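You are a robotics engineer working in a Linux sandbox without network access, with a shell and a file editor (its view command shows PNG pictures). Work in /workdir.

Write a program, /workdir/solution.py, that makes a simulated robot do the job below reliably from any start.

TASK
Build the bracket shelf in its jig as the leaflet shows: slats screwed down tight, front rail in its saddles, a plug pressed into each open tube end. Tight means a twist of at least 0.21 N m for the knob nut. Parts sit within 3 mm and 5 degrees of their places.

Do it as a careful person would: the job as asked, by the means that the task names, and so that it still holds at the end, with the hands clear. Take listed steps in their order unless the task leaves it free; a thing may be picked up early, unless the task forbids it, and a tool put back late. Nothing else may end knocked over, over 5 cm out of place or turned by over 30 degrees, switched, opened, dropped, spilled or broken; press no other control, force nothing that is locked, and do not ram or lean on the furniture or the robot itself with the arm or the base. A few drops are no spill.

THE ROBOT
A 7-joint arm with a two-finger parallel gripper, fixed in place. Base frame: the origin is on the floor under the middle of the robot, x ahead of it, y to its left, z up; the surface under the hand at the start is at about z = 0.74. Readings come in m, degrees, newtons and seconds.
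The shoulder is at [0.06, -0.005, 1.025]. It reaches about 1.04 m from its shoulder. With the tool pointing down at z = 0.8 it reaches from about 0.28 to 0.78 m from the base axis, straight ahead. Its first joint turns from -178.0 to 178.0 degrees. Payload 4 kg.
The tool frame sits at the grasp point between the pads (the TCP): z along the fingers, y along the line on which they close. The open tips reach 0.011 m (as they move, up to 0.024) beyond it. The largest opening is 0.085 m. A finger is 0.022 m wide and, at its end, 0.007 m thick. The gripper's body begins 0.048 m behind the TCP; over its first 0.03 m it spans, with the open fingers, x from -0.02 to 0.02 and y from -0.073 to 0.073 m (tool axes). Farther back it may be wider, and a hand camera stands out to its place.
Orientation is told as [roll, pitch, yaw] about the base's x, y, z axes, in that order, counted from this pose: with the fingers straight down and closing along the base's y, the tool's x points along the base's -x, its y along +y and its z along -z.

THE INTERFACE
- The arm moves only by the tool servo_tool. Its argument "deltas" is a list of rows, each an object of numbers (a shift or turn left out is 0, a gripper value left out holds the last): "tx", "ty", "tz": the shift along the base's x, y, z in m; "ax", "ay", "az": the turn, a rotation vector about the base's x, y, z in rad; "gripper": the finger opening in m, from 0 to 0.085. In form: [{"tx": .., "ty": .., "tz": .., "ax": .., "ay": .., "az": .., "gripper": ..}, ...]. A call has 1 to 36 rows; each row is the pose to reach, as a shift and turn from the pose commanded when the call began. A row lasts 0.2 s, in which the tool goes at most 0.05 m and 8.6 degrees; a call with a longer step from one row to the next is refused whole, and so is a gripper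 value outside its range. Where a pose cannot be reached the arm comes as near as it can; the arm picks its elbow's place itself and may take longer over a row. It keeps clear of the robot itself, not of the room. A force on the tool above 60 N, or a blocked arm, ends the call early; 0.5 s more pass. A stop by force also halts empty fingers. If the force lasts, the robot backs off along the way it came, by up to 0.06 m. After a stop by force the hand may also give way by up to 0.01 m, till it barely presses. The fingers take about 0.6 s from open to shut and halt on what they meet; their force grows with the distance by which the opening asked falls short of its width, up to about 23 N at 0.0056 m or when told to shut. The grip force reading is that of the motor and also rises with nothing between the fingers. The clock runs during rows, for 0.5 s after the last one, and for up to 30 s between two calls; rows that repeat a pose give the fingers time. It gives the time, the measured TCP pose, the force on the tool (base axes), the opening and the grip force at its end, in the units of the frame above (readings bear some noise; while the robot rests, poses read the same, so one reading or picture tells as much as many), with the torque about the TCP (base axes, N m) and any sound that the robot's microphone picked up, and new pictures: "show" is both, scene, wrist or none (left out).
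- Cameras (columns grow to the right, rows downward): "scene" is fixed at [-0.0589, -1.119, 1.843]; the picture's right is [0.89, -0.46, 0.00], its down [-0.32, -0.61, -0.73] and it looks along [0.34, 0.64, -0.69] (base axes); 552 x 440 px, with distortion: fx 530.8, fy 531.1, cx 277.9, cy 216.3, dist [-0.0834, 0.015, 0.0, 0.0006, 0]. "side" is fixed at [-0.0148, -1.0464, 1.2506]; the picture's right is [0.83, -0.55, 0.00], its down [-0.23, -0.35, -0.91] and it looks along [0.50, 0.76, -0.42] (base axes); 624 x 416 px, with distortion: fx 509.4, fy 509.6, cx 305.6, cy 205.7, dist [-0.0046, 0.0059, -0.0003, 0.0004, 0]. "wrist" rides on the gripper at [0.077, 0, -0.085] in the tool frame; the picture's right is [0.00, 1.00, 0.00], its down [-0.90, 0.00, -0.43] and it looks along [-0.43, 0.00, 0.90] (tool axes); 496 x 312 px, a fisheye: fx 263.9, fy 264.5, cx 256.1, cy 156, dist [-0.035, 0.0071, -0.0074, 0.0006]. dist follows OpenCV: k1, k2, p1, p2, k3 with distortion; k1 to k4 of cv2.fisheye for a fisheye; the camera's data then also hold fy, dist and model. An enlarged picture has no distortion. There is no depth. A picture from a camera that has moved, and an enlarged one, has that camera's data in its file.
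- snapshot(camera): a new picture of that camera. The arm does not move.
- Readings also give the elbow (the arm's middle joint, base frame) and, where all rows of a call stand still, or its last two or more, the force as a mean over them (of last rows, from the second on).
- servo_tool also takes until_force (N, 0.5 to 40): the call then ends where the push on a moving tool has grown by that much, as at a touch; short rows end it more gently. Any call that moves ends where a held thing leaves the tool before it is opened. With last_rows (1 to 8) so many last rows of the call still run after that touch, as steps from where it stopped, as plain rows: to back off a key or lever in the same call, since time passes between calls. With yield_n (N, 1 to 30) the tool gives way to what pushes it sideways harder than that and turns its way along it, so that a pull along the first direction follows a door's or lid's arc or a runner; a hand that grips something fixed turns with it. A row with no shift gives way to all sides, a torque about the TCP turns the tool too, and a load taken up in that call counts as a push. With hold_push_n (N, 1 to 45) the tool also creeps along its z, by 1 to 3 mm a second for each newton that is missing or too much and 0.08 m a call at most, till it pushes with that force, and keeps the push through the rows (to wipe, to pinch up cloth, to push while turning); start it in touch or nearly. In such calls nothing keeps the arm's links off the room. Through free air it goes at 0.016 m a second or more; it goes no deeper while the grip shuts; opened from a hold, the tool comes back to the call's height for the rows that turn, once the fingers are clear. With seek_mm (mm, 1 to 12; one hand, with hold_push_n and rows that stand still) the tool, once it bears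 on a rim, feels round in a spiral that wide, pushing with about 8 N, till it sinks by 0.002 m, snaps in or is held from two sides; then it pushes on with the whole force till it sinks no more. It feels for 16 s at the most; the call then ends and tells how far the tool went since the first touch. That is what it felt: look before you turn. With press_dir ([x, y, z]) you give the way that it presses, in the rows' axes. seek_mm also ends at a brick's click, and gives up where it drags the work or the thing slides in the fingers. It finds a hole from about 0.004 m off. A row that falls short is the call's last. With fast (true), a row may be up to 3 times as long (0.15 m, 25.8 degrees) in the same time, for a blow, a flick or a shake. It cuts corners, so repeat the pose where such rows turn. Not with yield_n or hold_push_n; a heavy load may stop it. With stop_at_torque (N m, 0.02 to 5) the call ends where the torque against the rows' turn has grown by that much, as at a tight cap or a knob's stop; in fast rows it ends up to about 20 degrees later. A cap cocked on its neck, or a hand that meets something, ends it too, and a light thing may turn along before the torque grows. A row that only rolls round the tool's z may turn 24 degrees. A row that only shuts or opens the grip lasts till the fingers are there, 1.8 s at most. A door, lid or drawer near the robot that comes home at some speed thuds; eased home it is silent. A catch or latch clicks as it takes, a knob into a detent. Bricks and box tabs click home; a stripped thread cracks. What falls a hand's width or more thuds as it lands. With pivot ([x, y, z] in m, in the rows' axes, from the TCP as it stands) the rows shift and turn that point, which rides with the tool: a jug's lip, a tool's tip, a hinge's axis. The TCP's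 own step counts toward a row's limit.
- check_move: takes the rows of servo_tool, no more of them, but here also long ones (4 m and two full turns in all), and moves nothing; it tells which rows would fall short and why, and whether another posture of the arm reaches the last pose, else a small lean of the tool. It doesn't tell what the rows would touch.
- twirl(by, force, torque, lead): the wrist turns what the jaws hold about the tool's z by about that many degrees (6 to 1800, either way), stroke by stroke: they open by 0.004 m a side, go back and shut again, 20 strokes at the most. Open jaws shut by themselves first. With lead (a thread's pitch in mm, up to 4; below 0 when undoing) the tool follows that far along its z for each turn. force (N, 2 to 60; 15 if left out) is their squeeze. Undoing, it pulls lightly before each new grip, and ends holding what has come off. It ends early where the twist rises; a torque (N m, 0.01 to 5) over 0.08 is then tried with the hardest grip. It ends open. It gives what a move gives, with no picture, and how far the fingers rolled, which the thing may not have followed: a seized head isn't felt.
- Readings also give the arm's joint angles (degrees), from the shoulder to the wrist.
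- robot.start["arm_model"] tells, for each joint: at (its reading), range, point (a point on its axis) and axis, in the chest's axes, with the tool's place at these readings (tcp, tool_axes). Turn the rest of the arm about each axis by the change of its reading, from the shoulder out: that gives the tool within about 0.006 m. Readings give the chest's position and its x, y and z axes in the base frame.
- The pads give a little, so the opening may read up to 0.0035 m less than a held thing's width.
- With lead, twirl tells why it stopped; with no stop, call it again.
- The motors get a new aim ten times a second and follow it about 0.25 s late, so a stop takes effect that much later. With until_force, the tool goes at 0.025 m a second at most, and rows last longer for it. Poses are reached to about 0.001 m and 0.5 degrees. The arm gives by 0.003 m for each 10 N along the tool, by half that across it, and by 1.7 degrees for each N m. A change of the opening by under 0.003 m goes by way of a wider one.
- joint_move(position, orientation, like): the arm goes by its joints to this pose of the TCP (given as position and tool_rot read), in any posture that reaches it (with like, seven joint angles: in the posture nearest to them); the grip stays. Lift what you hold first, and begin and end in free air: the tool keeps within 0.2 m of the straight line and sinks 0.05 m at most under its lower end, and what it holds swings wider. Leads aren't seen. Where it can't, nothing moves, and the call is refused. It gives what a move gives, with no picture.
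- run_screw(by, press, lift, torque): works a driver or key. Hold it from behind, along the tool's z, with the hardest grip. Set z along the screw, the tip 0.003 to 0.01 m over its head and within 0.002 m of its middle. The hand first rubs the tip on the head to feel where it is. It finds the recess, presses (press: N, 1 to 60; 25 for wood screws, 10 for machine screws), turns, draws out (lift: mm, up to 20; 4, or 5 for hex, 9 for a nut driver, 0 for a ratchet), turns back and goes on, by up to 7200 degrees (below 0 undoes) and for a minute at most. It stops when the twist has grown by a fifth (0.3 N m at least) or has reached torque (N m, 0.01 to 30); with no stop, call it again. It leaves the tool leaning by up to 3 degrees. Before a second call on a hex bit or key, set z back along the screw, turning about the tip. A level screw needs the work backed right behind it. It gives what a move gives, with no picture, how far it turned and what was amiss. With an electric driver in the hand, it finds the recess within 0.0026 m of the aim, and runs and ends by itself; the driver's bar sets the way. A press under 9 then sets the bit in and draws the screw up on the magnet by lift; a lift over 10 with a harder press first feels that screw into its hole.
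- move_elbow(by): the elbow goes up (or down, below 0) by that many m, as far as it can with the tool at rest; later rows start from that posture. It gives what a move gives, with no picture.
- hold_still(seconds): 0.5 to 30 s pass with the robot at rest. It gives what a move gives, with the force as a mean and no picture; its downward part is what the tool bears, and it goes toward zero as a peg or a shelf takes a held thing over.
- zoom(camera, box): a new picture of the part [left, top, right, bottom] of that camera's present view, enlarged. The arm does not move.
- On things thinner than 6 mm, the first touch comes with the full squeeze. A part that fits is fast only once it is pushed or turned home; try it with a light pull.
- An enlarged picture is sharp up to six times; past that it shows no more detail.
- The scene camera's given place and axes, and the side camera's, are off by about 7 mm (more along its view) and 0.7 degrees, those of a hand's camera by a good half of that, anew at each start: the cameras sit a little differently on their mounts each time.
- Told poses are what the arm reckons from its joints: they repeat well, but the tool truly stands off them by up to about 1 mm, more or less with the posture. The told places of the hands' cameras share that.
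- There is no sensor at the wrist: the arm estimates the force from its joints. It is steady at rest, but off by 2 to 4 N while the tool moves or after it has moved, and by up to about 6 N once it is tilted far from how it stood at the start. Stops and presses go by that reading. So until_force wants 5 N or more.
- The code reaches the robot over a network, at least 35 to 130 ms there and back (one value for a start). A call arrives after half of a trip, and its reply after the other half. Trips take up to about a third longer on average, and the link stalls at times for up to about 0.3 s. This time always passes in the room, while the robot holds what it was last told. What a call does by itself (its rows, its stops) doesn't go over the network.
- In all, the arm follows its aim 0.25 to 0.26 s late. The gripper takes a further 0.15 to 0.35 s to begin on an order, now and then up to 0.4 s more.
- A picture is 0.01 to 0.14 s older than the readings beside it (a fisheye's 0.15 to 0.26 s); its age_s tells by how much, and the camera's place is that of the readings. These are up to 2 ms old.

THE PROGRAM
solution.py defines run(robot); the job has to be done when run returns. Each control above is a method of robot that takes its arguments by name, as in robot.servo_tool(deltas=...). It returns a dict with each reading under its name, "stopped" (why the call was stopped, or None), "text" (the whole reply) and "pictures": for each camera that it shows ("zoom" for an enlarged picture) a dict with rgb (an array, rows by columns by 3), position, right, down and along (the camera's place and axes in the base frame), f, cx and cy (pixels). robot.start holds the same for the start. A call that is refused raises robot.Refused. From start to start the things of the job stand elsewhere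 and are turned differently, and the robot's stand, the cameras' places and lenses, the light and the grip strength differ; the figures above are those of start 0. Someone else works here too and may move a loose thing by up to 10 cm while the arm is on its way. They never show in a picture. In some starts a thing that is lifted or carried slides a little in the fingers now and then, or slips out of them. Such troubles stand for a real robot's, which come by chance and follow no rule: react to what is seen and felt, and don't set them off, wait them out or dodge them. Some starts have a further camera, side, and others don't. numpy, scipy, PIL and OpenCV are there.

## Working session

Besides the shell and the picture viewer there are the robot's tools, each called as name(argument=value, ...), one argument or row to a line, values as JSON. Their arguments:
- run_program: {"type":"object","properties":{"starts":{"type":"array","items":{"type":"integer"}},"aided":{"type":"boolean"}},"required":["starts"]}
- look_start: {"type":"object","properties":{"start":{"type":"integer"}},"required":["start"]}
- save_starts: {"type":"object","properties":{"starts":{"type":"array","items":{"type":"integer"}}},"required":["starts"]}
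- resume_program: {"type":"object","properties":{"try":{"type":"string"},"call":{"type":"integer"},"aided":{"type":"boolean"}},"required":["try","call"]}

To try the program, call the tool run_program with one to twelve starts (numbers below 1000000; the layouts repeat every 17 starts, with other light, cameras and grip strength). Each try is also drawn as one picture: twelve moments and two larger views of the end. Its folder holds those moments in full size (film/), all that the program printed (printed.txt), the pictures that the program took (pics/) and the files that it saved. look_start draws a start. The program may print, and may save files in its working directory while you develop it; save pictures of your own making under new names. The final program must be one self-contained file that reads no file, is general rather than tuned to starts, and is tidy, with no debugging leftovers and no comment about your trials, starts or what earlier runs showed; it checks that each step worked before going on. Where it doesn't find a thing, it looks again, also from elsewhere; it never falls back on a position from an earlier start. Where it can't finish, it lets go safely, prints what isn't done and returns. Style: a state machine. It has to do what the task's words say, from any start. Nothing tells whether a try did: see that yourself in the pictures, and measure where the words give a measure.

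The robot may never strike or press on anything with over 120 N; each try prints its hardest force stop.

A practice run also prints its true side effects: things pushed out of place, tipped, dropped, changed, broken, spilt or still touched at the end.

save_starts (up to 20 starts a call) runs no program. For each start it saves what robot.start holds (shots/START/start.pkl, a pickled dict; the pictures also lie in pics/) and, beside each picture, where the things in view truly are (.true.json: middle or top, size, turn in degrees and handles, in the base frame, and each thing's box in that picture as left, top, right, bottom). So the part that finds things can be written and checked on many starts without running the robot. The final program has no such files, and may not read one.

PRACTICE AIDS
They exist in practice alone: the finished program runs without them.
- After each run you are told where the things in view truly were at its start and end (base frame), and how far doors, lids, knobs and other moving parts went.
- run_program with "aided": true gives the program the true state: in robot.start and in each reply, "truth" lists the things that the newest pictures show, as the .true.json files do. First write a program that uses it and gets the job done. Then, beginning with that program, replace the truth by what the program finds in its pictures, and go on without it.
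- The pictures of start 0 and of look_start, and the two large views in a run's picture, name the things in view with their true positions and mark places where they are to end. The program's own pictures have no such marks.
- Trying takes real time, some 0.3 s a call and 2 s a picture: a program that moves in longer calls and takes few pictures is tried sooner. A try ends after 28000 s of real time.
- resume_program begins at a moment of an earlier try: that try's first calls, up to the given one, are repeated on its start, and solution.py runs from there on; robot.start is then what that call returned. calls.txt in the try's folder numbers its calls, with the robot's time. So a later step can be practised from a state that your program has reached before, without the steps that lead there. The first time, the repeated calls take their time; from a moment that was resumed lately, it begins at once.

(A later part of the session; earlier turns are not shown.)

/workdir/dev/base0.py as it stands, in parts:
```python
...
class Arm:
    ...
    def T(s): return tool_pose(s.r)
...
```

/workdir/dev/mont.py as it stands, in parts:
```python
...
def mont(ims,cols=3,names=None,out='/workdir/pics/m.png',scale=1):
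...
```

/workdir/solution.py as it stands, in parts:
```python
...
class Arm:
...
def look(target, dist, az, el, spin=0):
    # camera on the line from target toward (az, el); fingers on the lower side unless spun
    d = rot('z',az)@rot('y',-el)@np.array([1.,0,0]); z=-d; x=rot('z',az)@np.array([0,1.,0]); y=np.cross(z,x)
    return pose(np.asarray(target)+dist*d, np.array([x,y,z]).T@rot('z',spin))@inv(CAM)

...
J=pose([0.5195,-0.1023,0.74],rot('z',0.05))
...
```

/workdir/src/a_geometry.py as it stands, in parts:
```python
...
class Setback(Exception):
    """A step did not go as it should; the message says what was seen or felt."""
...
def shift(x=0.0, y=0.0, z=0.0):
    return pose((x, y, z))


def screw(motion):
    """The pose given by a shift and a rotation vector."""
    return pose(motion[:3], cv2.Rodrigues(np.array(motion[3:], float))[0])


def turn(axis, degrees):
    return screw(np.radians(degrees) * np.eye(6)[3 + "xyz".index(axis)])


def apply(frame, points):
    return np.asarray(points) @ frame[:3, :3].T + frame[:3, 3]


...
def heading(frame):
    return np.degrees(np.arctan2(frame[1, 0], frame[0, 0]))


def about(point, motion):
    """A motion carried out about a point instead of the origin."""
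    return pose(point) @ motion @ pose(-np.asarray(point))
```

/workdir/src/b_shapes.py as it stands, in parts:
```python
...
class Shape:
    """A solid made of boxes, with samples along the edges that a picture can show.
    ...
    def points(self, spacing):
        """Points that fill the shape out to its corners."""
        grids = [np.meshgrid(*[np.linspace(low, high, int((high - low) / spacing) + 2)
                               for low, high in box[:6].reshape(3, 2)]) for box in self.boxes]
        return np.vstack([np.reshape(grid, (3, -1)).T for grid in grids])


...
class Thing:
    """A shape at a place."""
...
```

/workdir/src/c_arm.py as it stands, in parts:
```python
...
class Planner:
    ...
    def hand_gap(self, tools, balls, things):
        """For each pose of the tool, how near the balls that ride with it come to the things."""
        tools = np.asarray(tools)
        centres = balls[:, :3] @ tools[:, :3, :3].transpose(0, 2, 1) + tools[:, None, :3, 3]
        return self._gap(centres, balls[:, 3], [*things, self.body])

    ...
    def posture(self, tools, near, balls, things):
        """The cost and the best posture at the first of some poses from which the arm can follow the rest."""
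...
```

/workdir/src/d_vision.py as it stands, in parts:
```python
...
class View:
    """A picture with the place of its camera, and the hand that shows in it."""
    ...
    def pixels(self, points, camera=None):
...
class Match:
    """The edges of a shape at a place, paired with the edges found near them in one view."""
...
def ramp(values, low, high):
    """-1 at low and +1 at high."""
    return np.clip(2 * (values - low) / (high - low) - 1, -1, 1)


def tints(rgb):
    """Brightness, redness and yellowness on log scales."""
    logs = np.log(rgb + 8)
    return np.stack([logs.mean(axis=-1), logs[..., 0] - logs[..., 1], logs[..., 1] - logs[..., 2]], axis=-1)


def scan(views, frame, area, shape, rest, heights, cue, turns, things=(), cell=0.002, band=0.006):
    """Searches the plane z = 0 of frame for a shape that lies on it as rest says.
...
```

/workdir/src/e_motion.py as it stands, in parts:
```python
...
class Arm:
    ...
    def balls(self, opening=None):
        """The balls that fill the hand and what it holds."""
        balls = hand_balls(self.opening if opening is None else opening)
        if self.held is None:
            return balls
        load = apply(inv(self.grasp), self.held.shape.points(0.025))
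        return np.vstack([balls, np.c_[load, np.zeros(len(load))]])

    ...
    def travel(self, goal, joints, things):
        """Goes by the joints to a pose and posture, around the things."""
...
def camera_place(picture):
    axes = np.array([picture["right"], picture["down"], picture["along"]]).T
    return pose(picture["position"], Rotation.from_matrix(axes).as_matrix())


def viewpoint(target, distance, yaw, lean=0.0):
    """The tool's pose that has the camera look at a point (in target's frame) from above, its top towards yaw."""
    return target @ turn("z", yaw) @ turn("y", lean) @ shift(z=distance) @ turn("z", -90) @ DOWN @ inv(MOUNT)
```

View /workdir/start0/pics/000_scene.png

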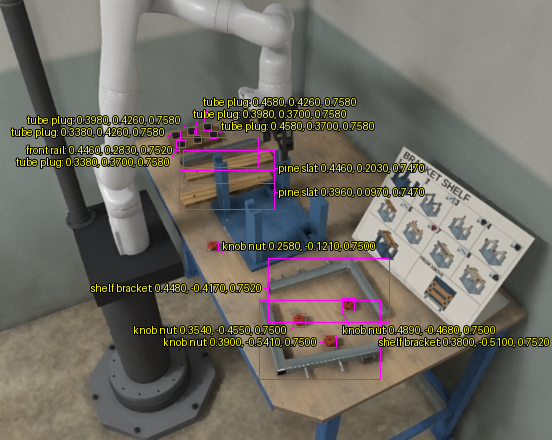

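```bash
cd /workdir; cat dev/base0.py dev/e2lib.py dev/e4.py dev/mont.py; cat shots/0/pics/*scene.true.json | head -150; ls shots/0 shots/0/pics
```

```text
import numpy as np, cv2, pickle, time
from scipy.spatial.transform import Rotation as Rot
np.set_printoptions(precision=4, suppress=True, linewidth=160)
R0 = np.diag([-1.0, 1.0, -1.0])
def rot(axis, deg):
    v = np.eye(3)['xyz'.index(axis)] if isinstance(axis, str) else np.asarray(axis, float)/np.linalg.norm(axis)
    return Rot.from_rotvec(v*np.radians(deg)).as_matrix()
def pose(p=(0,0,0), R=None):
    T = np.eye(4); T[:3,3] = p
    if R is not None: T[:3,:3] = R
    return T
inv = np.linalg.inv
def tool_pose(r):
    return pose(r['position'], Rot.from_euler('xyz', r['tool_rot'], degrees=True).as_matrix() @ R0)
def rpy(T):
    return Rot.from_matrix(T[:3,:3] @ R0).as_euler('xyz', degrees=True)
class Kin:
    def __init__(s, start):
        m = start['arm_model']
        C = pose(start['chest position'], np.array(start['chest axes']).T)
        s.q0 = np.array(m['at']); s.lim = np.array(m['range'])
        s.pt = np.array(m['point']) @ C[:3,:3].T + C[:3,3]
        ax = np.array(m['axis']) @ C[:3,:3].T
        s.ax = ax/np.linalg.norm(ax,axis=1)[:,None]
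        s.T0 = C @ pose(m['tcp'], Rot.from_matrix(np.array(m['tool_axes']).T).as_matrix())
    def fk(s, q):
        T = np.eye(4); P=[]; A=[]
        for p,a,d in zip(s.pt, s.ax, np.radians(np.asarray(q)-s.q0)):
            P.append(T[:3,:3]@p+T[:3,3]); A.append(T[:3,:3]@a)
            R = cv2.Rodrigues(a*d)[0]
            T = T @ pose(p-R@p, R)
        return T@s.T0, np.array(P), np.array(A)
class Arm:
    def __init__(s, robot):
        s.robot = robot; s.r = robot.start; s.cmd = tool_pose(s.r); s.shots=[]
    @property
    def T(s): return tool_pose(s.r)
    def rows(s, goal, step=0.03, turn=7.0, start=None):
        a = s.cmd if start is None else start
        d = goal[:3,3]-a[:3,3]; w = Rot.from_matrix(goal[:3,:3]@a[:3,:3].T).as_rotvec()
        n = max(1, int(np.ceil(max(np.linalg.norm(d)/step, np.degrees(np.linalg.norm(w))/turn))))
        return [pose(a[:3,3]+d*k/n, Rot.from_rotvec(w*k/n).as_matrix()@a[:3,:3]) for k in range(1,n+1)]
    def send(s, poses, grip=None, **kw):
        while poses:
            part, poses = poses[:36], poses[36:]
            rows=[]
            for T in part:
                d = T[:3,3]-s.cmd[:3,3]; w = Rot.from_matrix(T[:3,:3]@s.cmd[:3,:3].T).as_rotvec()
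                row = dict(zip(('tx','ty','tz','ax','ay','az'), map(float, np.r_[d,w])))
                if grip is not None: row['gripper']=float(grip)
                rows.append(row)
            s.r = s.robot.servo_tool(deltas=rows, **kw)
            s.cmd = part[-1]
            if s.r['stopped'] or 'hold_push_n' in kw or 'yield_n' in kw:
                s.cmd = s.T
                break
        return s.r
    def move(s, goal, grip=None, step=0.03, turn=7.0, hold=0, **kw):
        return s.send(s.rows(goal, step, turn)+[goal]*hold, grip, **kw)
    def jmove(s, goal, like=None):
        kw = {} if like is None else {'like':[float(x) for x in like]}
        s.r = s.robot.joint_move(position=[float(x) for x in goal[:3,3]], orientation=[float(x) for x in rpy(goal)], **kw)
        s.cmd = goal.copy()
        return s.r
    def shot(s, name, box=None, cam='wrist'):
        r = s.robot.snapshot(camera=cam) if box is None else s.robot.zoom(camera=cam, box=[int(b) for b in box])
        p = r['pictures'][cam if box is None else 'zoom']
        if 'position' in r: s.r = r
        p = dict(p); p['tool']=s.T; p['name']=name; p['q']=s.r['joint angles']; p['cam']=cam; p['grip']=s.r['gripper_width']; p['truth']=r.get('truth')
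        s.shots.append(p)
        return p
    def save(s):
        pickle.dump(s.shots, open('shots.pkl','wb'))
    def say(s, tag=''):
        r=s.r; e = s.T[:3,3]-s.cmd[:3,3]
        print(tag, 't',r['t'], 'p',r['position'], r['tool_rot'], 'err',np.round(e*1000,1), 'F',r['ft_force'], 'M',r['ft_torque'],'w',r['gripper_width'],r['grip_force'],'q',r['joint angles'], 'STOP' if r['stopped'] else '', r['stopped'] or '')
CAM = pose([0.077,0,-0.085], np.array([[0,1,0],[-0.902,0,-0.4317],[-0.4317,0,0.902]]).T)
def box_at(T, pt, half):
    c = inv(T@CAM)@np.r_[pt,1]
    th = np.arctan2(np.hypot(c[0],c[1]), c[2]); d = c[:2]/max(np.hypot(c[0],c[1]),1e-9)
    u = np.array([256.1,156])+264*th*(1-0.035*th*th)*d
    hw, hh = half, min(half,150)
    u = np.clip(u,[hw,hh],[496-hw,312-hh])
    return [u[0]-hw,u[1]-hh,u[0]+hw,u[1]+hh]
SH = np.array([0.06,0,1.025]); L1,L2,L3 = 0.4208,0.3143,0.3095
LIM = np.array([[-175,175],[-126,126],[-175,175],[2,145],[-175,175],[-117,117],[-175,175.]])
def _rz(a):
    c,s=np.cos(a),np.sin(a); o=np.zeros_like(a); return np.stack([c,-s,o,s,c,o,o,o,o+1],-1).reshape(-1,3,3)
def _ry(a):
    c,s=np.cos(a),np.sin(a); o=np.zeros_like(a); return np.stack([c,o,s,o,o+1,o,-s,o,c],-1).reshape(-1,3,3)
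def postures(T, swivel=np.arange(-90,91,5.)):
    W = T[:3,3]-L3*T[:3,2]; v = W-SH; d = np.linalg.norm(v)
    if not 0.2<d<L1+L2-1e-3: return np.zeros((0,7)), np.zeros((0,3))
    v/=d; up = np.array([0,0,1.])-v*v[2]; up/=np.linalg.norm(up); side=np.cross(v,up)
    al = np.arccos((L1*L1+d*d-L2*L2)/(2*L1*d)); s=np.radians(swivel)[:,None]
    u = np.cos(al)*v+np.sin(al)*(np.cos(s)*up+np.sin(s)*side); E=SH+L1*u; f=(W-E)/L2
    out=[];El=[]
    for sg in (1,-1):
        q1=np.arctan2(sg*u[:,1],sg*u[:,0]); q2=sg*np.arccos(u[:,2]); A=_rz(q1)@_ry(q2)
        g=np.einsum('nji,nj->ni',A,f); q3=-np.arctan2(g[:,1],g[:,0]); q4=np.arccos(np.clip(g[:,2],-1,1))
        B=A@_rz(-q3)@_ry(q4); M=B.transpose(0,2,1)@T[:3,:3]@np.diag([-1,-1,1.])
        for sw in (1,-1):
            q6=sw*np.arccos(np.clip(M[:,2,2],-1,1)); q5=-np.arctan2(sw*M[:,1,2],sw*M[:,0,2]); q7=-np.arctan2(sw*M[:,2,1],-sw*M[:,2,0])
            out.append(np.degrees(np.stack([q1,q2,q3,q4,q5,q6,q7],1))); El.append(E)
    return np.vstack(out), np.vstack(El)
def best_posture(T, near=None):
    Q,E = postures(T)
    if not len(Q): return None
    m = np.minimum(Q-LIM[:,0], LIM[:,1]-Q)
    c = (np.clip(25-m,0,None)**2).sum(1)/10 - 300*E[:,2] + 0.1*np.abs(Q[:,[2,4]]).sum(1) + 50*(Q[:,5]<0)
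    if near is not None: c = c+0.05*np.abs(Q-near).sum(1)
    c[m.min(1)<3]=np.inf
    return Q[c.argmin()] if np.isfinite(c.min()) else None
def look(target, dist, az, el, spin=0):
    # camera on the line from target toward (az, el); fingers on the lower side unless spun
    d = rot('z',az)@rot('y',-el)@np.array([1.,0,0]); z=-d; x=rot('z',az)@np.array([0,1.,0]); y=np.cross(z,x)
    return pose(np.asarray(target)+dist*d, np.array([x,y,z]).T@rot('z',spin))@inv(CAM)

def fk(q):
    q=np.radians(np.atleast_2d(q)); A=_rz(q[:,0])@_ry(q[:,1]); E=SH+L1*A[:,:,2]; B=A@_rz(-q[:,2])@_ry(q[:,3]); W=E+L2*B[:,:,2]
    R=B@_rz(-q[:,4])@_ry(q[:,5])@_rz(-q[:,6])@np.diag([-1,-1,1.]); return W+L3*R[:,:,2],R,E,W
def swing_path(q0,T0,q1,T1):
    s=np.linspace(0,1,200)[:,None]; p,R,_,_=fk(q0+s*(np.array(q1)-q0))
    p=p+(1-s)*(T0[:3,3]-p[0])+s*(T1[:3,3]-p[-1]); p[:,2]=np.maximum(p[:,2],((1-s)*T0[2,3]+s*T1[2,3])[:,0])
    w=(1-s)*Rot.from_matrix(T0[:3,:3]@R[0].T).as_rotvec()+s*Rot.from_matrix(T1[:3,:3]@R[-1].T).as_rotvec()
    r=Rot.from_rotvec(w)*Rot.from_matrix(R)
    c=np.r_[0,np.cumsum(np.maximum(np.linalg.norm(np.diff(p,axis=0),axis=1)/0.04,np.degrees((r[1:]*r[:-1].inv()).magnitude())/7))]
    n=int(np.ceil(c[-1]))+1; k=np.searchsorted(c,np.linspace(0,c[-1],n+1)[1:]-1e-9)
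    return [pose(p[i],r[i].as_matrix()) for i in k]
def swing(a,T,q):
    a.cmd=a.T; a.send(swing_path(np.array(a.r['joint angles']),a.T,q,T)); t=a.r['t']; got=np.array(a.r['joint angles']); short='short' in a.r['text']
    if np.abs(got-q).max()>15 or short: a.jmove(T,q)
    print('   swing: want',np.round(q),'got',got,short,a.r['joint angles'],round(a.r['t']-t,1)); a.cmd=a.T
J=pose([0.5195,-0.1023,0.74],rot('z',0.05))
def D(x,y,z,yaw,tilt=0): return pose([x,y,z], rot('z',yaw)@rot('y',tilt)@R0)
def up(T,dz): return pose([0,0,dz])@T
def along(T,d): return T@pose([0,0,d])
def fly(a,T,z=1.05):
    if a.T[2,3]<z-0.01:
        U=a.T; U[2,3]=z; a.cmd=a.T; a.move(U)
    H=T.copy(); H[2,3]=max(T[2,3],z)
    swing(a,H,best_posture(H,best_posture(T,np.array(a.r['joint angles']))))
    a.move(T,hold=1)
def scene(a,name,pt,half=46,cam='side'):
    p=a.cams[cam]; c=np.array([p['right'],p['down'],p['along']])@(np.asarray(pt)-p['position']); u=c[:2]/c[2]*p['f']+[p['cx'],p['cy']]
    u=np.clip(u,[half,half*0.7],np.array([624,416] if cam=='side' else [552,440])-[half,half*0.7])
    return a.shot(name,[u[0]-half,u[1]-half*0.7,u[0]+half,u[1]+half*0.7],cam)
CAMS={'side':dict(position=np.array([-0.0148,-1.0464,1.2506]),right=[0.8343,-0.5513,0],down=[-0.2324,-0.3518,-0.9068],along=[0.4999,0.7565,-0.4216],f=509.4,cx=305.6,cy=205.7),
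'scene':dict(position=np.array([-0.0589,-1.119,1.843]),right=[0.886,-0.4636,0],down=[-0.3183,-0.6083,-0.7271],along=[0.3371,0.6442,-0.6866],f=530.8,cx=277.9,cy=216.3)}
Arm.cams=CAMS

def tail(a): return ' | '.join(l[:150] for l in a.r['text'].split('\n') if ':' not in l[:16] or any(k in l for k in ('stop','press','sound','heard'))if not l.startswith('joints allow') and l.strip())
def say(a,tag,ref=None):
    r=a.r; print(tag,'t',r['t'],'p',r['position'],'' if ref is None else np.round((a.T-ref)[:3,3]*1000,1),'F',r['ft_force'],'w',r['gripper_width'],r['grip_force'],tail(a))
L=J@pose([0,0.11,0.012]); Rr=J@pose([0,-0.11,0.012])
def seat(a,S,G,tag):
    lean=pose([0,0,0.1875])@pose(R=rot('y',-1.5))@pose([0,0,-0.1875])
    a.move(pose([-0.015,0,0.034])@S@G,hold=1)
    a.move(pose([-0.0015,0,0.034])@S@lean@G,hold=1,step=0.01)
    a.move(pose([-0.0015,0,0.016])@S@lean@G,until_force=15,step=0.005); say(a,'in',S@G)
    a.move(up(S@G,-0.002),until_force=15,step=0.005); say(a,'down',S@G)
    a.move(a.cmd,grip=0.045); say(a,'open')
    a.move(along(a.cmd,-0.05))
def run(robot):
    a = Arm(robot)
    BA=pose([0.5499,-0.5430,0.7525],rot('z',-5.58)@rot('x',-90)); BB=pose([0.3009,-0.3730,0.7525],rot('z',165.39)@rot('x',-90))
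    for B,cam,S,pitch in ((BA,1,L,5),(BB,-1,Rr,5)):
        G=pose([-0.076,0.0125-0.003,0.1875], np.array([[cam,0,0],[0,0,-cam],[0,1,0]]).T)@pose([0,0,-0.0234])
        P=B@G
        a.move(a.cmd,grip=0.045)
        fly(a,along(P,-0.06),1.0)
        a.move(P,step=0.015,hold=1)
        a.move(a.cmd,grip=0)
        a.move(up(P,0.05),step=0.01,hold=2)
        H=P.copy(); H[2,3]=0.98; a.move(H); 
        rest=J@pose([-0.171,-0.11,0.198],rot('z',-12)@rot('y',pitch))@pose([0.12,0,-0.175])
        Q=up(rest@G,0.10)
        H[:3,3]=[0.40,-0.30,1.12]; swing(a,H,best_posture(H,np.array(a.r['joint angles'])))
        swing(a,Q,best_posture(Q,best_posture(rest@G)))
        a.move(up(rest@G,0.012),hold=1)
        a.move(up(rest@G,-0.004),until_force=10,step=0.004); say(a,'rest',rest@G)
        a.move(a.cmd,grip=0.05)
        a.move(along(a.cmd,-0.05)); a.move(up(a.cmd,0.12))
        G=pose([-0.076,0,0.2+0.0234-0.021],rot('z',180)@R0)
        T=rest@G
        a.move(a.cmd,grip=0.06)
        fly(a,along(T,-0.07)); a.shot('top',[100,20,400,310])
        a.move(T,step=0.015,hold=1); a.move(a.cmd,grip=0)
        a.move(up(a.cmd,0.05),step=0.01)
        a.move(pose([-0.03,0,0.06])@S@G,hold=2); a.shot('in',[100,20,400,310])
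        seat(a,S,G,'R')
    a.move(up(a.cmd,0.05)); print('MARK brackets')
    for k,S in enumerate((L,Rr)):
        P=pose([0.458,0.426-0.056*k,0.761]); G=pose([0,0,0.0234+0.002],rot('z',-90)@R0)
        a.move(a.cmd,grip=0.04)
        fly(a,up(P@G,0.03)); a.shot('pl',[150,60,360,270])
        a.move(P@G,step=0.01,hold=1); a.move(a.cmd,grip=0); say(a,'grip')
        a.move(up(a.cmd,0.04),step=0.01,hold=2); a.shot('pl1',[150,60,360,270])
        T=S@pose([0,0,0.2],rot('z',-90))@G
        fly(a,up(T,0.022)); a.move(a.cmd,hold=2); a.shot('pl2',[150,60,360,270]); scene(a,'sd',T[:3,3]-[0,0,0.02],30)
        for d in (0.014,0.011,0.008,0.005,0.002,-0.001,-0.004,-0.007):
            a.move(up(T,d),hold=3,step=0.004); say(a,f'd{d}',T)
        a.shot('pl3',[150,60,360,270]); a.move(up(T,0.001),grip=0.04); a.move(up(T,0.03)); scene(a,'sd',T[:3,3]-[0,0,0.02],30)
        a.move(a.cmd,grip=0); a.move(up(T,0.018))
        for f in (20,40):
            a.move(up(T,-0.005),until_force=f,step=0.004); say(a,'press',T)
        a.move(up(T,0.05)); scene(a,'sd',T[:3,3]-[0,0,0.02],30)
    a.save()
import sys,pickle,cv2,numpy as np
def mont(ims,cols=3,names=None,out='/workdir/pics/m.png',scale=1):
    ims=[cv2.resize(i,None,fx=scale,fy=scale,interpolation=cv2.INTER_CUBIC if scale>1 else cv2.INTER_AREA) if scale!=1 else i.copy() for i in ims]
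    h=max(i.shape[0] for i in ims); w=max(i.shape[1] for i in ims); rows=(len(ims)+cols-1)//cols
    W=np.zeros((rows*h,cols*w,3),np.uint8)
    for k,i in enumerate(ims):
        i=np.ascontiguousarray(i)
        if names: cv2.putText(i,names[k],(4,14),cv2.FONT_HERSHEY_SIMPLEX,0.5,(255,255,0),1)
        W[(k//cols)*h:(k//cols)*h+i.shape[0],(k%cols)*w:(k%cols)*w+i.shape[1]]=i
    cv2.imwrite(out,W[...,::-1])
if __name__=='__main__':
    S=pickle.load(open(sys.argv[1],'rb'))
    pre=sys.argv[2].split(',')
    S=[s for s in S if any(s['name'].startswith(p) for p in pre)]
    mont([s['rgb'] for s in S],int(sys.argv[3]) if len(sys.argv)>3 else 3,[s['name'] for s in S],scale=float(sys.argv[4]) if len(sys.argv)>4 else 1)
    print([(s['name'],s['rgb'].shape,s['f']) for s in S][:4])
{"time_s": 0.0, "things": [{"name": "shelf bracket", "centre": [0.448, -0.417, 0.752], "size": [0.025, 0.25, 0.228], "yaw": 170.0, "tilt": 90, "foot_top_z": [0.74, 0.765], "box": [268, 258, 389, 322]}, {"name": "shelf bracket", "centre": [0.38, -0.51, 0.752], "size": [0.025, 0.25, 0.228], "yaw": 159.0, "tilt": 90, "foot_top_z": [0.74, 0.765], "box": [259, 300, 380, 379]}, {"name": "pine slat", "centre": [0.396, 0.097, 0.747], "size": [0.3, 0.055, 0.015], "yaw": -2.0, "tilt": 0, "foot_top_z": [0.74, 0.755], "box": [179, 170, 274, 209]}, {"name": "pine slat", "centre": [0.446, 0.203, 0.747], "size": [0.3, 0.055, 0.015], "yaw": -5.0, "tilt": 0, "foot_top_z": [0.74, 0.755], "box": [183, 150, 274, 183]}, {"name": "front rail", "centre": [0.446, 0.283, 0.752], "size": [0.278, 0.025, 0.025], "yaw": -1.0, "tilt": 0, "foot_top_z": [0.74, 0.765], "box": [179, 137, 258, 167]}, {"name": "knob nut", "centre": [0.258, -0.121, 0.75], "size": [0.03, 0.029, 0.021], "yaw": 43.0, "tilt": 0, "foot_top_z": [0.74, 0.761],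 "box": [207, 241, 218, 251]}, {"name": "knob nut", "centre": [0.489, -0.468, 0.75], "size": [0.03, 0.029, 0.021], "yaw": -84.0, "tilt": 0, "foot_top_z": [0.74, 0.761], "box": [342, 298, 354, 311]}, {"name": "knob nut", "centre": [0.354, -0.455, 0.75], "size": [0.03, 0.029, 0.021], "yaw": -56.0, "tilt": 0, "foot_top_z": [0.74, 0.761], "box": [293, 313, 305, 327]}, {"name": "knob nut", "centre": [0.39, -0.541, 0.75], "size": [0.03, 0.029, 0.021], "yaw": -108.0, "tilt": 0, "foot_top_z": [0.74, 0.761], "box": [323, 335, 336, 347]}, {"name": "tube plug", "centre": [0.338, 0.426, 0.758], "size": [0.025, 0.025, 0.025], "yaw": -90.0, "tilt": 0, "foot_top_z": [0.746, 0.771], "box": [171, 131, 180, 139]}, {"name": "tube plug", "centre": [0.338, 0.37, 0.758], "size": [0.025, 0.025, 0.025], "yaw": -90.0, "tilt": 0, "foot_top_z": [0.746, 0.771], "box": [176, 140, 185, 147]}, {"name": "tube plug", "centre": [0.398, 0.426, 0.758], "size": [0.025, 0.025, 0.025], "yaw": -90.0, "tilt": 0, "foot_top_z": [0.746, 0.771], "box": [187, 127, 196, 135]}, {"name": "tube plug", "centre": [0.398, 0.37, 0.758], "size": [0.025, 0.025, 0.025], "yaw": -90.0, "tilt": 0, "foot_top_z": [0.746, 0.771], "box": [193, 135, 201, 143]}, {"name": "tube plug", "centre": [0.458, 0.426, 0.758], "size": [0.025, 0.025, 0.025], "yaw": -90.0, "tilt": 0, "foot_top_z": [0.746, 0.771], "box": [203, 123, 211, 130]}, {"name": "tube plug", "centre": [0.458, 0.37, 0.758], "size": [0.025, 0.025, 0.025], "yaw": -90.0, "tilt": 0, "foot_top_z": [0.746, 0.771], "box": [209, 131, 217, 138]}]}shots/0:
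pics
start.pkl

shots/0/pics:
000_scene.json
000_scene.png
000_scene.true.json
000_side.json
000_side.png
000_side.true.json
000_wrist.json
000_wrist.png
000_wrist.true.json
```

```bash
cd /workdir; cat > dev/lib.py <<'EOF'
import glob, pickle, json, time, sys
src = "".join(open(f).read() for f in sorted(glob.glob('/workdir/src/[a-y]_*.py')))
open('/tmp/_lib.py','w').write(src)
exec(compile(src, '/tmp/_lib.py', 'exec'))
np.set_printoptions(precision=4, suppress=True, linewidth=170)
sys.path.insert(0,'/workdir/dev')
from mont import mont
def start(k): return pickle.load(open(f'/workdir/shots/{k}/start.pkl','rb'))
def truth(k):
    seen=[]
    for f in glob.glob(f'/workdir/shots/{k}/pics/*.true.json'):
        for t in json.load(open(f))['things']:
            if not any(s['name']==t['name'] and s['centre']==t['centre'] for s in seen): seen.append(t)
    return seen
def xyh(T): return np.r_[T[:3,3]*1000, heading(T)].round(2)
def six(T): return np.r_[T[:3,3]*1000, np.degrees(Rotation.from_matrix(T[:3,:3]).as_rotvec())].round(2)
def draw(view, items, scale=1, things=()):
    im=np.ascontiguousarray(view.picture['rgb'])
    if scale!=1: im=cv2.resize(im,None,fx=scale,fy=scale,interpolation=cv2.INTER_CUBIC)
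    else: im=im.copy()
    for shape,place in items:
        m=Match(view,shape,place,0.001,np.zeros(3),things)
        if m.count:
            for u in ((view.pixels(apply(place,m.points))+0.5)*scale-0.5).round().astype(int):
                if 0<=u[0]<im.shape[1] and 0<=u[1]<im.shape[0]: im[u[1],u[0]]=(0,255,0)
    return im
EOF
cat > dev/t1.py <<'EOF'
exec(open('/workdir/dev/lib.py').read())
JT=pickle.load(open('/workdir/dev/jigs_true.pkl','rb'))
print(type(JT), list(JT.items())[:2] if isinstance(JT,dict) else JT[:2])
ims=[]
for k in range(37):
    s=start(k); p=s['pictures']['scene']; v=View(p,camera_place(p)); t=time.time()
    c=scan([v],shift(z=0.74),(0,1.0,-0.9,0.6),JIG,np.eye(4),[0.011],lambda t:ramp(-t[...,1]-t[...,2],0,0.5),range(0,360,5),cell=0.006,band=0.015)
    t1=time.time()-t
    res=[fit([v],JIG,P,(20,20,0,0,0,4),(25,15,8,5),-WARMER,centre=(-0.08,0,0))[:2]+(sc,) for sc,P in c[:6]]
    res.sort(key=lambda r:-r[1])
    print(k,round(t1,2),round(time.time()-t,2),xyh(res[0][0]),[(round(r[1],2),round(r[2],2)) for r in res], np.round(JT[k%17],3) if np.ndim(JT[k%17])==1 else xyh(JT[k%17]))
    ims.append(draw(v,[(JIG,res[0][0])]))
mont(ims[:12],4,scale=0.9)
EOF
python3 dev/t1.py
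```

```text
<class 'dict'> [(0, (np.float64(0.5195000000000001), np.float64(-0.10200000000000005), 0)), (1, (np.float64(0.43648750031886124), np.float64(-0.4391922612518554), -45))]
0 0.18 0.3 [ 513.75 -108.52  740.     -0.52] [(np.float64(0.14), np.float64(0.86)), (np.float64(0.14), np.float64(0.61)), (np.float64(0.14), np.float64(0.63)), (np.float64(0.08), np.float64(0.82))] [ 0.52  -0.102  0.   ]
1 0.21 0.43 [ 313.14 -436.26  740.   -160.32] [(np.float64(0.13), np.float64(0.61)), (np.float64(0.12), np.float64(0.65)), (np.float64(0.11), np.float64(0.83)), (np.float64(0.07), np.float64(0.81))] [  0.436  -0.439 -45.   ]
2 0.19 0.31 [ 374.65 -377.01  740.     44.77] [(np.float64(0.11), np.float64(0.64)), (np.float64(0.09), np.float64(0.85)), (np.float64(0.07), np.float64(0.82))] [  0.365  -0.439 -45.   ]
3 0.25 0.4 [ 485.85 -378.2   740.    -53.61] [(np.float64(0.18), np.float64(0.82)), (np.float64(0.12), np.float64(0.71)), (np.float64(0.12), np.float64(0.64)), (np.float64(0.11), np.float64(0.65)), (np.float64(0.06), np.float64(0.78))] [  0.507  -0.369 -45.   ]
4 0.22 0.28 [ 438.48 -436.93  740.    -45.1 ] [(np.float64(0.15), np.float64(0.82)), (np.float64(0.09), np.float64(0.79))] [  0.437  -0.44  -45.   ]
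5 0.22 0.28 [525.81  59.44 740.    -0.23] [(np.float64(0.13), np.float64(0.86)), (np.float64(0.07), np.float64(0.83))] [0.52  0.048 0.   ]
6 0.18 0.26 [ 483.7  -147.53  740.    -90.64] [(np.float64(0.18), np.float64(0.59)), (np.float64(0.18), np.float64(0.86)), (np.float64(0.09), np.float64(0.82))] [ 0.52  -0.052  0.   ]
7 0.22 0.3 [ 419.63 -422.98  740.     46.62] [(np.float64(0.16), np.float64(0.65)), (np.float64(0.13), np.float64(0.86)), (np.float64(0.06), np.float64(0.83))] [  0.401  -0.475 -45.   ]
8 0.27 0.35 [ 370.67 -391.12  740.     46.4 ] [(np.float64(0.12), np.float64(0.63)), (np.float64(0.1), np.float64(0.84)), (np.float64(0.06), np.float64(0.81))] [  0.365  -0.439 -45.   ]
9 0.21 0.36 [ 389.   -459.    740.    -48.26] [(np.float64(0.1), np.float64(0.78)), (np.float64(0.09), np.float64(0.3)), (np.float64(0.08), np.float64(0.61)), (np.float64(0.07), np.float64(0.28)), (np.float64(0.07), np.float64(0.75)), (np.float64(0.07), np.float64(0.3))] [  0.437  -0.44  -45.   ]
10 0.24 0.35 [ 421.88 -343.92  740.     44.87] [(np.float64(0.11), np.float64(0.69)), (np.float64(0.1), np.float64(0.86)), (np.float64(0.06), np.float64(0.82)), (np.float64(0.06), np.float64(0.64))] [  0.401  -0.404 -45.   ]
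11 0.18 0.34 [507.49 101.14 740.    91.04] [(np.float64(0.13), np.float64(0.62)), (np.float64(0.13), np.float64(0.55)), (np.float64(0.12), np.float64(0.8)), (np.float64(0.09), np.float64(0.23)), (np.float64(0.09), np.float64(0.77))] [0.52  0.048 0.   ]
12 0.2 0.38 [ 363.63 -460.75  740.    -50.27] [(np.float64(0.2), np.float64(0.85)), (np.float64(0.13), np.float64(0.73)), (np.float64(0.12), np.float64(0.66)), (np.float64(0.09), np.float64(0.7)), (np.float64(0.07), np.float64(0.81))] [  0.365  -0.439 -45.   ]
13 0.18 0.26 [ 470.83 -275.2   740.     44.49] [(np.float64(0.15), np.float64(0.63)), (np.float64(0.11), np.float64(0.84)), (np.float64(0.06), np.float64(0.81))] [  0.471  -0.333 -45.   ]
14 0.18 0.26 [ 344.2  -370.38  740.     45.35] [(np.float64(0.17), np.float64(0.62)), (np.float64(0.12), np.float64(0.83)), (np.float64(0.09), np.float64(0.79))] [  0.365  -0.439 -45.   ]
15 0.17 0.26 [505.01 -61.34 740.   -90.34] [(np.float64(0.13), np.float64(0.63)), (np.float64(0.09), np.float64(0.85)), (np.float64(0.07), np.float64(0.82))] [0.57  0.048 0.   ]
16 0.18 0.32 [ 502.35 -406.5   740.     45.81] [(np.float64(0.15), np.float64(0.72)), (np.float64(0.14), np.float64(0.86)), (np.float64(0.13), np.float64(0.64)), (np.float64(0.08), np.float64(0.65)), (np.float64(0.08), np.float64(0.83))] [  0.472  -0.475 -45.   ]
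17 0.19 0.3 [ 476.83 -212.28  740.    -91.18] [(np.float64(0.14), np.float64(0.59)), (np.float64(0.12), np.float64(0.86)), (np.float64(0.11), np.float64(0.61)), (np.float64(0.1), np.float64(0.82))] [ 0.52  -0.102  0.   ]
18 0.17 0.28 [ 466.79 -380.58  740.     45.05] [(np.float64(0.12), np.float64(0.62)), (np.float64(0.08), np.float64(0.79)), (np.float64(0.06), np.float64(0.58)), (np.float64(0.05), np.float64(0.76))] [  0.436  -0.439 -45.   ]
19 0.18 0.31 [ 267.57 -475.62  740.   -135.09] [(np.float64(0.14), np.float64(0.59)), (np.float64(0.12), np.float64(0.66)), (np.float64(0.1), np.float64(0.86)), (np.float64(0.06), np.float64(0.83)), (np.float64(0.05), np.float64(0.63))] [  0.365  -0.439 -45.   ]
20 0.18 0.25 [ 521.11 -380.03  740.    -49.42] [(np.float64(0.12), np.float64(0.84)), (np.float64(0.1), np.float64(0.64)), (np.float64(0.07), np.float64(0.81))] [  0.507  -0.369 -45.   ]
21 0.18 0.31 [ 459.89 -453.14  740.    -51.13] [(np.float64(0.15), np.float64(0.8)), (np.float64(0.14), np.float64(0.64)), (np.float64(0.12), np.float64(0.57)), (np.float64(0.11), np.float64(0.58)), (np.float64(0.09), np.float64(0.76))] [  0.437  -0.44  -45.   ]
22 0.18 0.26 [461.93 -47.86 740.   -89.41] [(np.float64(0.18), np.float64(0.57)), (np.float64(0.12), np.float64(0.83)), (np.float64(0.07), np.float64(0.8))] [0.52  0.048 0.   ]
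23 0.18 0.23 [551.11 -45.95 740.    -4.43] [(np.float64(0.15), np.float64(0.83)), (np.float64(0.07), np.float64(0.8))] [ 0.52  -0.052  0.   ]
24 0.18 0.27 [ 383.14 -420.9   740.     44.81] [(np.float64(0.13), np.float64(0.6)), (np.float64(0.09), np.float64(0.81)), (np.float64(0.06), np.float64(0.78))] [  0.401  -0.475 -45.   ]
25 0.18 0.26 [ 353.95 -367.    740.     45.13] [(np.float64(0.12), np.float64(0.6)), (np.float64(0.09), np.float64(0.81)), (np.float64(0.07), np.float64(0.78))] [  0.365  -0.439 -45.   ]
26 0.17 0.25 [ 427.33 -355.37  740.     45.72] [(np.float64(0.11), np.float64(0.69)), (np.float64(0.1), np.float64(0.85)), (np.float64(0.06), np.float64(0.82))] [  0.437  -0.44  -45.   ]
27 0.17 0.31 [ 381.12 -351.95  740.     45.1 ] [(np.float64(0.1), np.float64(0.62)), (np.float64(0.09), np.float64(0.81)), (np.float64(0.08), np.float64(0.78)), (np.float64(0.07), np.float64(0.61)), (np.float64(0.06), np.float64(0.62))] [  0.401  -0.404 -45.   ]
28 0.17 0.28 [461.09 104.72 740.    91.98] [(np.float64(0.13), np.float64(0.7)), (np.float64(0.12), np.float64(0.83)), (np.float64(0.09), np.float64(0.68)), (np.float64(0.08), np.float64(0.8))] [0.52  0.048 0.   ]
29 0.17 0.3 [ 241.26 -350.37  740.    127.49] [(np.float64(0.18), np.float64(0.85)), (np.float64(0.14), np.float64(0.65)), (np.float64(0.09), np.float64(0.85)), (np.float64(0.08), np.float64(0.65)), (np.float64(0.07), np.float64(0.57))] [  0.365  -0.439 -45.   ]
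30 0.17 0.23 [ 476.99 -344.77  740.    -47.28] [(np.float64(0.08), np.float64(0.84)), (np.float64(0.06), np.float64(0.81))] [  0.471  -0.333 -45.   ]
31 0.18 0.26 [ 370.95 -367.23  740.     47.38] [(np.float64(0.16), np.float64(0.64)), (np.float64(0.13), np.float64(0.83)), (np.float64(0.07), np.float64(0.8))] [  0.365  -0.439 -45.   ]
32 0.18 0.23 [591.8   57.04 740.    -4.46] [(np.float64(0.1), np.float64(0.86)), (np.float64(0.07), np.float64(0.82))] [0.57  0.048 0.   ]
33 0.17 0.28 [ 462.18 -401.21  740.     46.91] [(np.float64(0.16), np.float64(0.69)), (np.float64(0.15), np.float64(0.85)), (np.float64(0.07), np.float64(0.65)), (np.float64(0.07), np.float64(0.82))] [  0.472  -0.475 -45.   ]
34 0.18 0.26 [ 513.38 -133.73  740.     -0.12] [(np.float64(0.12), np.float64(0.84)), (np.float64(0.12), np.float64(0.62)), (np.float64(0.08), np.float64(0.81))] [ 0.52  -0.102  0.   ]
35 0.18 0.33 [ 421.52 -454.87  740.    -49.  ] [(np.float64(0.27), np.float64(0.8)), (np.float64(0.25), np.float64(0.64)), (np.float64(0.13), np.float64(0.6)), (np.float64(0.12), np.float64(0.77)), (np.float64(0.08), np.float64(0.21)), (np.float64(0.08), np.float64(0.21))] [  0.436  -0.439 -45.   ]
36 0.18 0.26 [ 337.64 -372.45  740.     44.8 ] [(np.float64(0.12), np.float64(0.58)), (np.float64(0.09), np.float64(0.79)), (np.float64(0.06), np.float64(0.76))] [  0.365  -0.439 -45.   ]
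```

```bash
cd /workdir; cat >> src/d_vision.py <<'EOF'
def cover(view, evidence, shape, place):
    """Slides and turns a shape on its plane until its silhouette takes in the most evidence; gives that sum and the place."""
    corners = shape.points(1).reshape(-1, 8, 3)

    def taken_in(trial):
        mask = np.zeros(evidence.shape, np.uint8)
        for pixels in view.pixels(apply(trial, corners)):
            cv2.fillConvexPoly(mask, cv2.convexHull((16 * pixels).astype(np.int32)), 1, shift=4)
        return evidence[mask > 0].sum()

    best, middle = (taken_in(place), place), corners.mean(axis=(0, 1))
    for size in np.repeat([4, 2, 1, 0.5], 3):
        steps = [screw(size * np.array([4 * MM * x, 4 * MM * y, 0, 0, 0, 0.025 * spin]))
                 for x, y, spin in itertools.product((-1, 0, 1), repeat=3)]
        best = max(((taken_in(trial), trial) for trial in (best[1] @ about(middle, step) for step in steps)),
                   key=lambda pair: pair[0])
    return best


EOF
cat > dev/t1.py <<'EOF'
exec(open('/workdir/dev/lib.py').read())
JT=pickle.load(open('/workdir/dev/jigs_true.pkl','rb'))
ims=[]
blue=lambda t:ramp(-t[...,1]-t[...,2],-0.2,0.5)
for k in range(37):
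    s=start(k); p=s['pictures']['scene']; v=View(p,camera_place(p)); t=time.time()
    c=scan([v],shift(z=0.74),(0,1.0,-0.9,0.6),JIG,np.eye(4),[0.011],blue,range(0,360,5),cell=0.006,band=0.015)
    t1=time.time()-t
    ev=blue(tints(v.rgb))
    res=[cover(v,ev,JIG,c[0][1]@about((-0.078,0,0),turn('z',a))) for a in (0,90,180,270)]
    res.sort(key=lambda r:-r[0])
    print(k,round(t1,2),round(time.time()-t,2),xyh(res[0][1]),[int(r[0]) for r in res], (xyh(res[0][1])[[0,1,3]]-np.array(JT[k%17])*[1000,1000,1]).round(1))
    ims.append(draw(v,[(JIG,res[0][1])]))
mont(ims[:12],4,scale=0.9)
EOF
python3 dev/t1.py
```

```text
0 0.18 0.47 [517.99 -98.96 740.    -0.72] [6942, 6328, 4833, 4735] [-1.5  3.  -0.7]
1 0.18 0.47 [ 432.76 -443.23  740.    -45.72] [6801, 6205, 4722, 4706] [-3.7 -4.  -0.7]
2 0.19 0.48 [ 380.18 -435.81  740.    -45.72] [8128, 7242, 5858, 5792] [14.7  3.4 -0.7]
3 0.19 0.48 [ 493.41 -358.93  740.    -45.  ] [6464, 5878, 4309, 4262] [-13.6   9.8   0. ]
4 0.18 0.48 [ 419.01 -438.64  740.    -45.72] [7675, 7054, 5978, 5780] [-18.    1.1  -0.7]
5 0.18 0.48 [528.  66. 740.   0.] [9437, 8851, 6907, 6798] [ 8.5 18.   0. ]
6 0.18 0.47 [522. -28. 740.   0.] [7536, 6678, 5427, 5326] [ 2.5 24.   0. ]
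7 0.18 0.47 [ 416.18 -480.64  740.    -45.72] [8025, 7326, 6033, 5911] [15.2 -5.9 -0.7]
8 0.18 0.47 [ 369.94 -449.23  740.    -45.72] [6798, 6096, 4756, 4712] [  4.5 -10.   -0.7]
9 0.18 0.47 [ 417.56 -442.59  740.    -45.  ] [5908, 5300, 4750, 4693] [-19.4  -2.9   0. ]
10 0.18 0.47 [ 423.17 -405.17  740.    -45.  ] [8229, 7617, 5961, 5874] [21.7 -1.   0. ]
11 0.18 0.48 [556.09  70.99 740.    -0.72] [6256, 5196, 4656, 4583] [36.6 23.  -0.7]
12 0.24 0.62 [ 369.17 -438.34  740.    -45.  ] [7260, 6530, 4760, 4707] [3.7 0.9 0. ]
13 0.18 0.47 [ 472.69 -337.27  740.    -46.43] [8335, 7407, 6265, 6096] [ 1.2 -4.1 -1.4]
14 0.18 0.48 [ 350.83 -432.    740.    -45.  ] [6491, 5870, 5051, 4939] [-14.7   7.2   0. ]
15 0.19 0.48 [558.  52. 740.   0.] [8093, 7399, 5779, 5721] [-11.5   4.    0. ]
16 0.18 0.48 [ 505.41 -463.76  740.    -45.  ] [7203, 6577, 5020, 4951] [33.4 10.9  0. ]
17 0.18 0.48 [531.98 -97.83 740.    -1.43] [7213, 6425, 4797, 4745] [12.5  4.2 -1.4]
18 0.18 0.48 [ 470.02 -441.9   740.    -44.28] [7413, 7008, 5479, 5391] [33.5 -2.7  0.7]
19 0.18 0.47 [ 387.17 -432.    740.    -45.  ] [7722, 7101, 5717, 5621] [21.7  7.2  0. ]
20 0.18 0.47 [ 523.41 -361.79  740.    -45.  ] [6303, 5716, 4266, 4244] [16.4  6.9  0. ]
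21 0.18 0.48 [ 457.4  -433.74  740.    -45.  ] [6088, 5241, 3669, 3610] [20.4  6.   0. ]
22 0.18 0.49 [514.07  72.89 740.     0.72] [7531, 6587, 5258, 5177] [-5.4 24.9  0.7]
23 0.18 0.57 [536. -36. 740.   0.] [6803, 6181, 4892, 4830] [16.5 16.   0. ]
24 0.3 0.63 [ 380.14 -483.47  740.    -45.72] [9243, 8515, 7151, 7075] [-20.8  -8.8  -0.7]
25 0.19 0.48 [ 362.83 -428.83  740.    -45.  ] [6753, 6084, 4885, 4818] [-2.7 10.4  0. ]
26 0.19 0.48 [ 426.   -417.17  740.    -45.  ] [8149, 7580, 6016, 5950] [-11.   22.5   0. ]
27 0.18 0.48 [ 386.21 -411.88  740.    -45.72] [7582, 6946, 5434, 5419] [-15.3  -7.7  -0.7]
28 0.18 0.47 [504.  68. 740.   0.] [6752, 6163, 4392, 4380] [-15.5  20.    0. ]
29 0.18 0.48 [ 370.88 -415.45  740.    -44.28] [6271, 5547, 3815, 3728] [ 5.4 23.7  0.7]
30 0.18 0.48 [ 475.41 -322.59  740.    -45.  ] [7788, 6982, 5721, 5596] [ 3.9 10.6  0. ]
31 0.18 0.47 [ 376.24 -424.59  740.    -45.  ] [7158, 6280, 5191, 5095] [10.8 14.6  0. ]
32 0.17 0.45 [580.  72. 740.   0.] [9526, 8732, 7033, 6902] [10.5 24.   0. ]
33 0.17 0.44 [ 460.24 -460.59  740.    -45.  ] [7923, 7265, 5698, 5672] [-11.7  14.1   0. ]
34 0.17 0.44 [ 515.98 -123.83  740.     -1.43] [7527, 6863, 5132, 5117] [ -3.5 -21.8  -1.4]
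35 0.17 0.44 [ 446.78 -408.04  740.    -44.28] [5771, 4860, 3607, 3594] [10.3 31.2  0.7]
36 0.17 0.44 [ 342.07 -434.72  740.    -46.43] [6548, 5985, 5000, 4877] [-23.4   4.5  -1.4]
```

```bash
cd /workdir; cat > src/f_bench.py <<'EOF'
# ---------------------------------------------------------------- the bench and what lies on it

TABLE = shift(z=0.74)


def blue(tint):
    return ramp(-tint[..., 1] - tint[..., 2], -0.2, 0.5)


class Bench:
    """Knows where things are, finds out by looking, and takes the hand about among them."""

    def __init__(self, arm):
        self.arm, self.planner = arm, arm.planner
        self.jig = Thing("jig", JIG, np.eye(4))
        self.top, self.walls = Thing("bench", BENCH, np.eye(4)), Thing("walls", WALLS, np.eye(4))
        self.things = [self.jig, self.top, self.walls]
        self.views = []

    def others(self, *left_out):
        return [thing for thing in self.things if thing is not self.arm.held and thing not in left_out]

    def place_jig(self, place):
        self.jig.place = self.top.place = self.walls.place = place

    def go(self, tools):
        """Takes the tool to the first of some poses, in a posture from which it can follow the rest."""
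        arm, things = self.arm, self.others()
        _, joints = self.planner.posture(tools, arm.joints, arm.balls(), things)
        if joints is None:
            raise Setback("the arm cannot reach the place")
        arm.travel(tools[0], joints, things)

    def look_at(self, target, distance, angles, points=None):
        """A view of a place from the handiest of some (yaw, lean) pairs, or None if none can be reached."""
        arm, things, options = self.arm, self.others(), []
        for yaw, lean in angles:
            tool = viewpoint(target, distance, yaw, lean)
            if self.planner.hand_gap([tool], arm.balls(), things)[0] > 0.025:
                options.append((self.planner.posture([tool], arm.joints, arm.balls(), things)[0], tool))
        cost, tool = min(options, key=lambda option: option[0], default=(np.inf, None))
        if not np.isfinite(cost):
            return None
        self.go([tool])
        return arm.look(points)

    def find_jig(self):
        picture = self.arm.robot.start["pictures"]["scene"]
        view = View(picture, camera_place(picture))
        found = scan([view], TABLE, (0, 1.0, -0.9, 0.6), JIG, np.eye(4), [0.011], blue, range(0, 360, 5), cell=0.006, band=0.015)
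        if not found:
            raise Setback("the jig is not in sight")
        turned = [found[0][1] @ about((-0.078, 0, 0), turn("z", angle)) for angle in (0, 90, 180, 270)]
        self.place_jig(max((cover(view, blue(tints(view.rgb)), JIG, place) for place in turned), key=lambda pair: pair[0])[1])

EOF
cat > dev/dbg.py <<'EOF'

import pickle, time
np.set_printoptions(precision=4, suppress=True, linewidth=170)
SHOTS = []
def xyh(T): return np.r_[T[:3,3]*1000, heading(T)].round(2)
def six(T): return np.r_[T[:3,3]*1000, np.degrees(Rotation.from_matrix(T[:3,:3]).as_rotvec())].round(2)
def tail(r): return ' | '.join(l[:200] for l in r['text'].split('\n') if l.strip() and (':' not in l[:16] or any(k in l for k in ('stop','press','sound','heard'))) and not l.startswith('joints allow'))
_look = Arm.look
def _rec(self, *a, **k):
    v = _look(self, *a, **k)
    SHOTS.append(dict(name=f"{len(SHOTS)}", rgb=v.picture['rgb'], f=v.picture['f'], picture={k_:x for k_,x in v.picture.items()}, camera=v.camera.copy(), mount=self.mount_error.copy(), tool=self.aim.copy(), opening=self.opening, t=self.reading['t'], call=NCALL[0]))
    return v
Arm.look = _rec
_call = Arm.call
NCALL=[0]
VERBOSE=[True]
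def _logged(self, control, **k):
    r = _call(self, control, **k); NCALL[0]+=1
    if VERBOSE[0] and 'position' in r:
        opts={a:b for a,b in k.items() if a not in('deltas','position','orientation','like')}
        print(f"  [{NCALL[0]}] {control} {len(k.get('deltas',[])) or ''} {opts or ''} t={r['t']} p={r['position']} {r['tool_rot']} F={r['ft_force']} w={r['gripper_width']} g={r['grip_force']} q={np.round(r['joint angles']).astype(int).tolist()}", tail(r))
    return r
Arm.call = _logged
def save(): pickle.dump(SHOTS, open('shots.pkl','wb'))
SCENE_CAMS={}
def peek(arm, name, pt, half=40, cam='side'):
    if cam not in SCENE_CAMS: SCENE_CAMS[cam]=arm.robot.snapshot(camera=cam)['pictures'][cam]; NCALL[0]+=1
    p=SCENE_CAMS[cam]; u=View(p,camera_place(p)).pixels(np.array([pt]))[0]
    u=np.clip(u,[half,half*0.7],np.array(p['rgb'].shape[1::-1])-[half,half*0.7])
    z=arm.robot.zoom(camera=cam,box=[int(u[0]-half),int(u[1]-half*0.7),int(u[0]+half),int(u[1]+half*0.7)])['pictures']['zoom']; NCALL[0]+=1
    SHOTS.append(dict(name=f"{len(SHOTS)}{name}", rgb=z['rgb'], f=z['f'], picture=z, camera=camera_place(z), call=NCALL[0]))
EOF
cat > dev/build.sh <<'EOF'
#!/bin/sh
cd /workdir; cat src/[a-z]_*.py > solution.py
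for f in "$@"; do cat dev/$f >> solution.py; done
python3 -c "import ast;ast.parse(open('/workdir/solution.py').read())" && wc -l solution.py
EOF
chmod +x dev/build.sh
cat > dev/x1.py <<'EOF'

def run(robot):
    arm=Arm(robot); b=Bench(arm)
    try:
        b.find_jig(); J=b.jig.place; print('coarse',xyh(J))
        b.things.append(Thing('leaflet',Shape([(80,390,-600,-80,0,270,0)],spacing=500),J))
        mid=J@shift(-0.075,0,0.08)
        for angles in ([(180,l) for l in (40,30,20)],[(y,l) for y in (90,110) for l in (25,15)],[(y,l) for y in (0,20,-20) for l in (0,-10,-20)],[(y,l) for y in (-90,-110) for l in (25,15)]):
            t=time.time(); v=b.look_at(mid,0.36,angles); print('view',v is not None,time.time()-t)
        for x,y in ((-0.05,-0.22),(-0.1,-0.44),(-0.22,-0.1),(-0.12,0.25),(-0.12,0.44)):
            t=time.time(); v=b.look_at(J@shift(x,y),0.42,[(yaw,l) for yaw in (180,135,-135,0,45,-45,90,-90) for l in (0,12)]); print('view',v is not None,time.time()-t)
    finally:
        save()
EOF
dev/build.sh dbg.py x1.py
```

```text
825 solution.py
```

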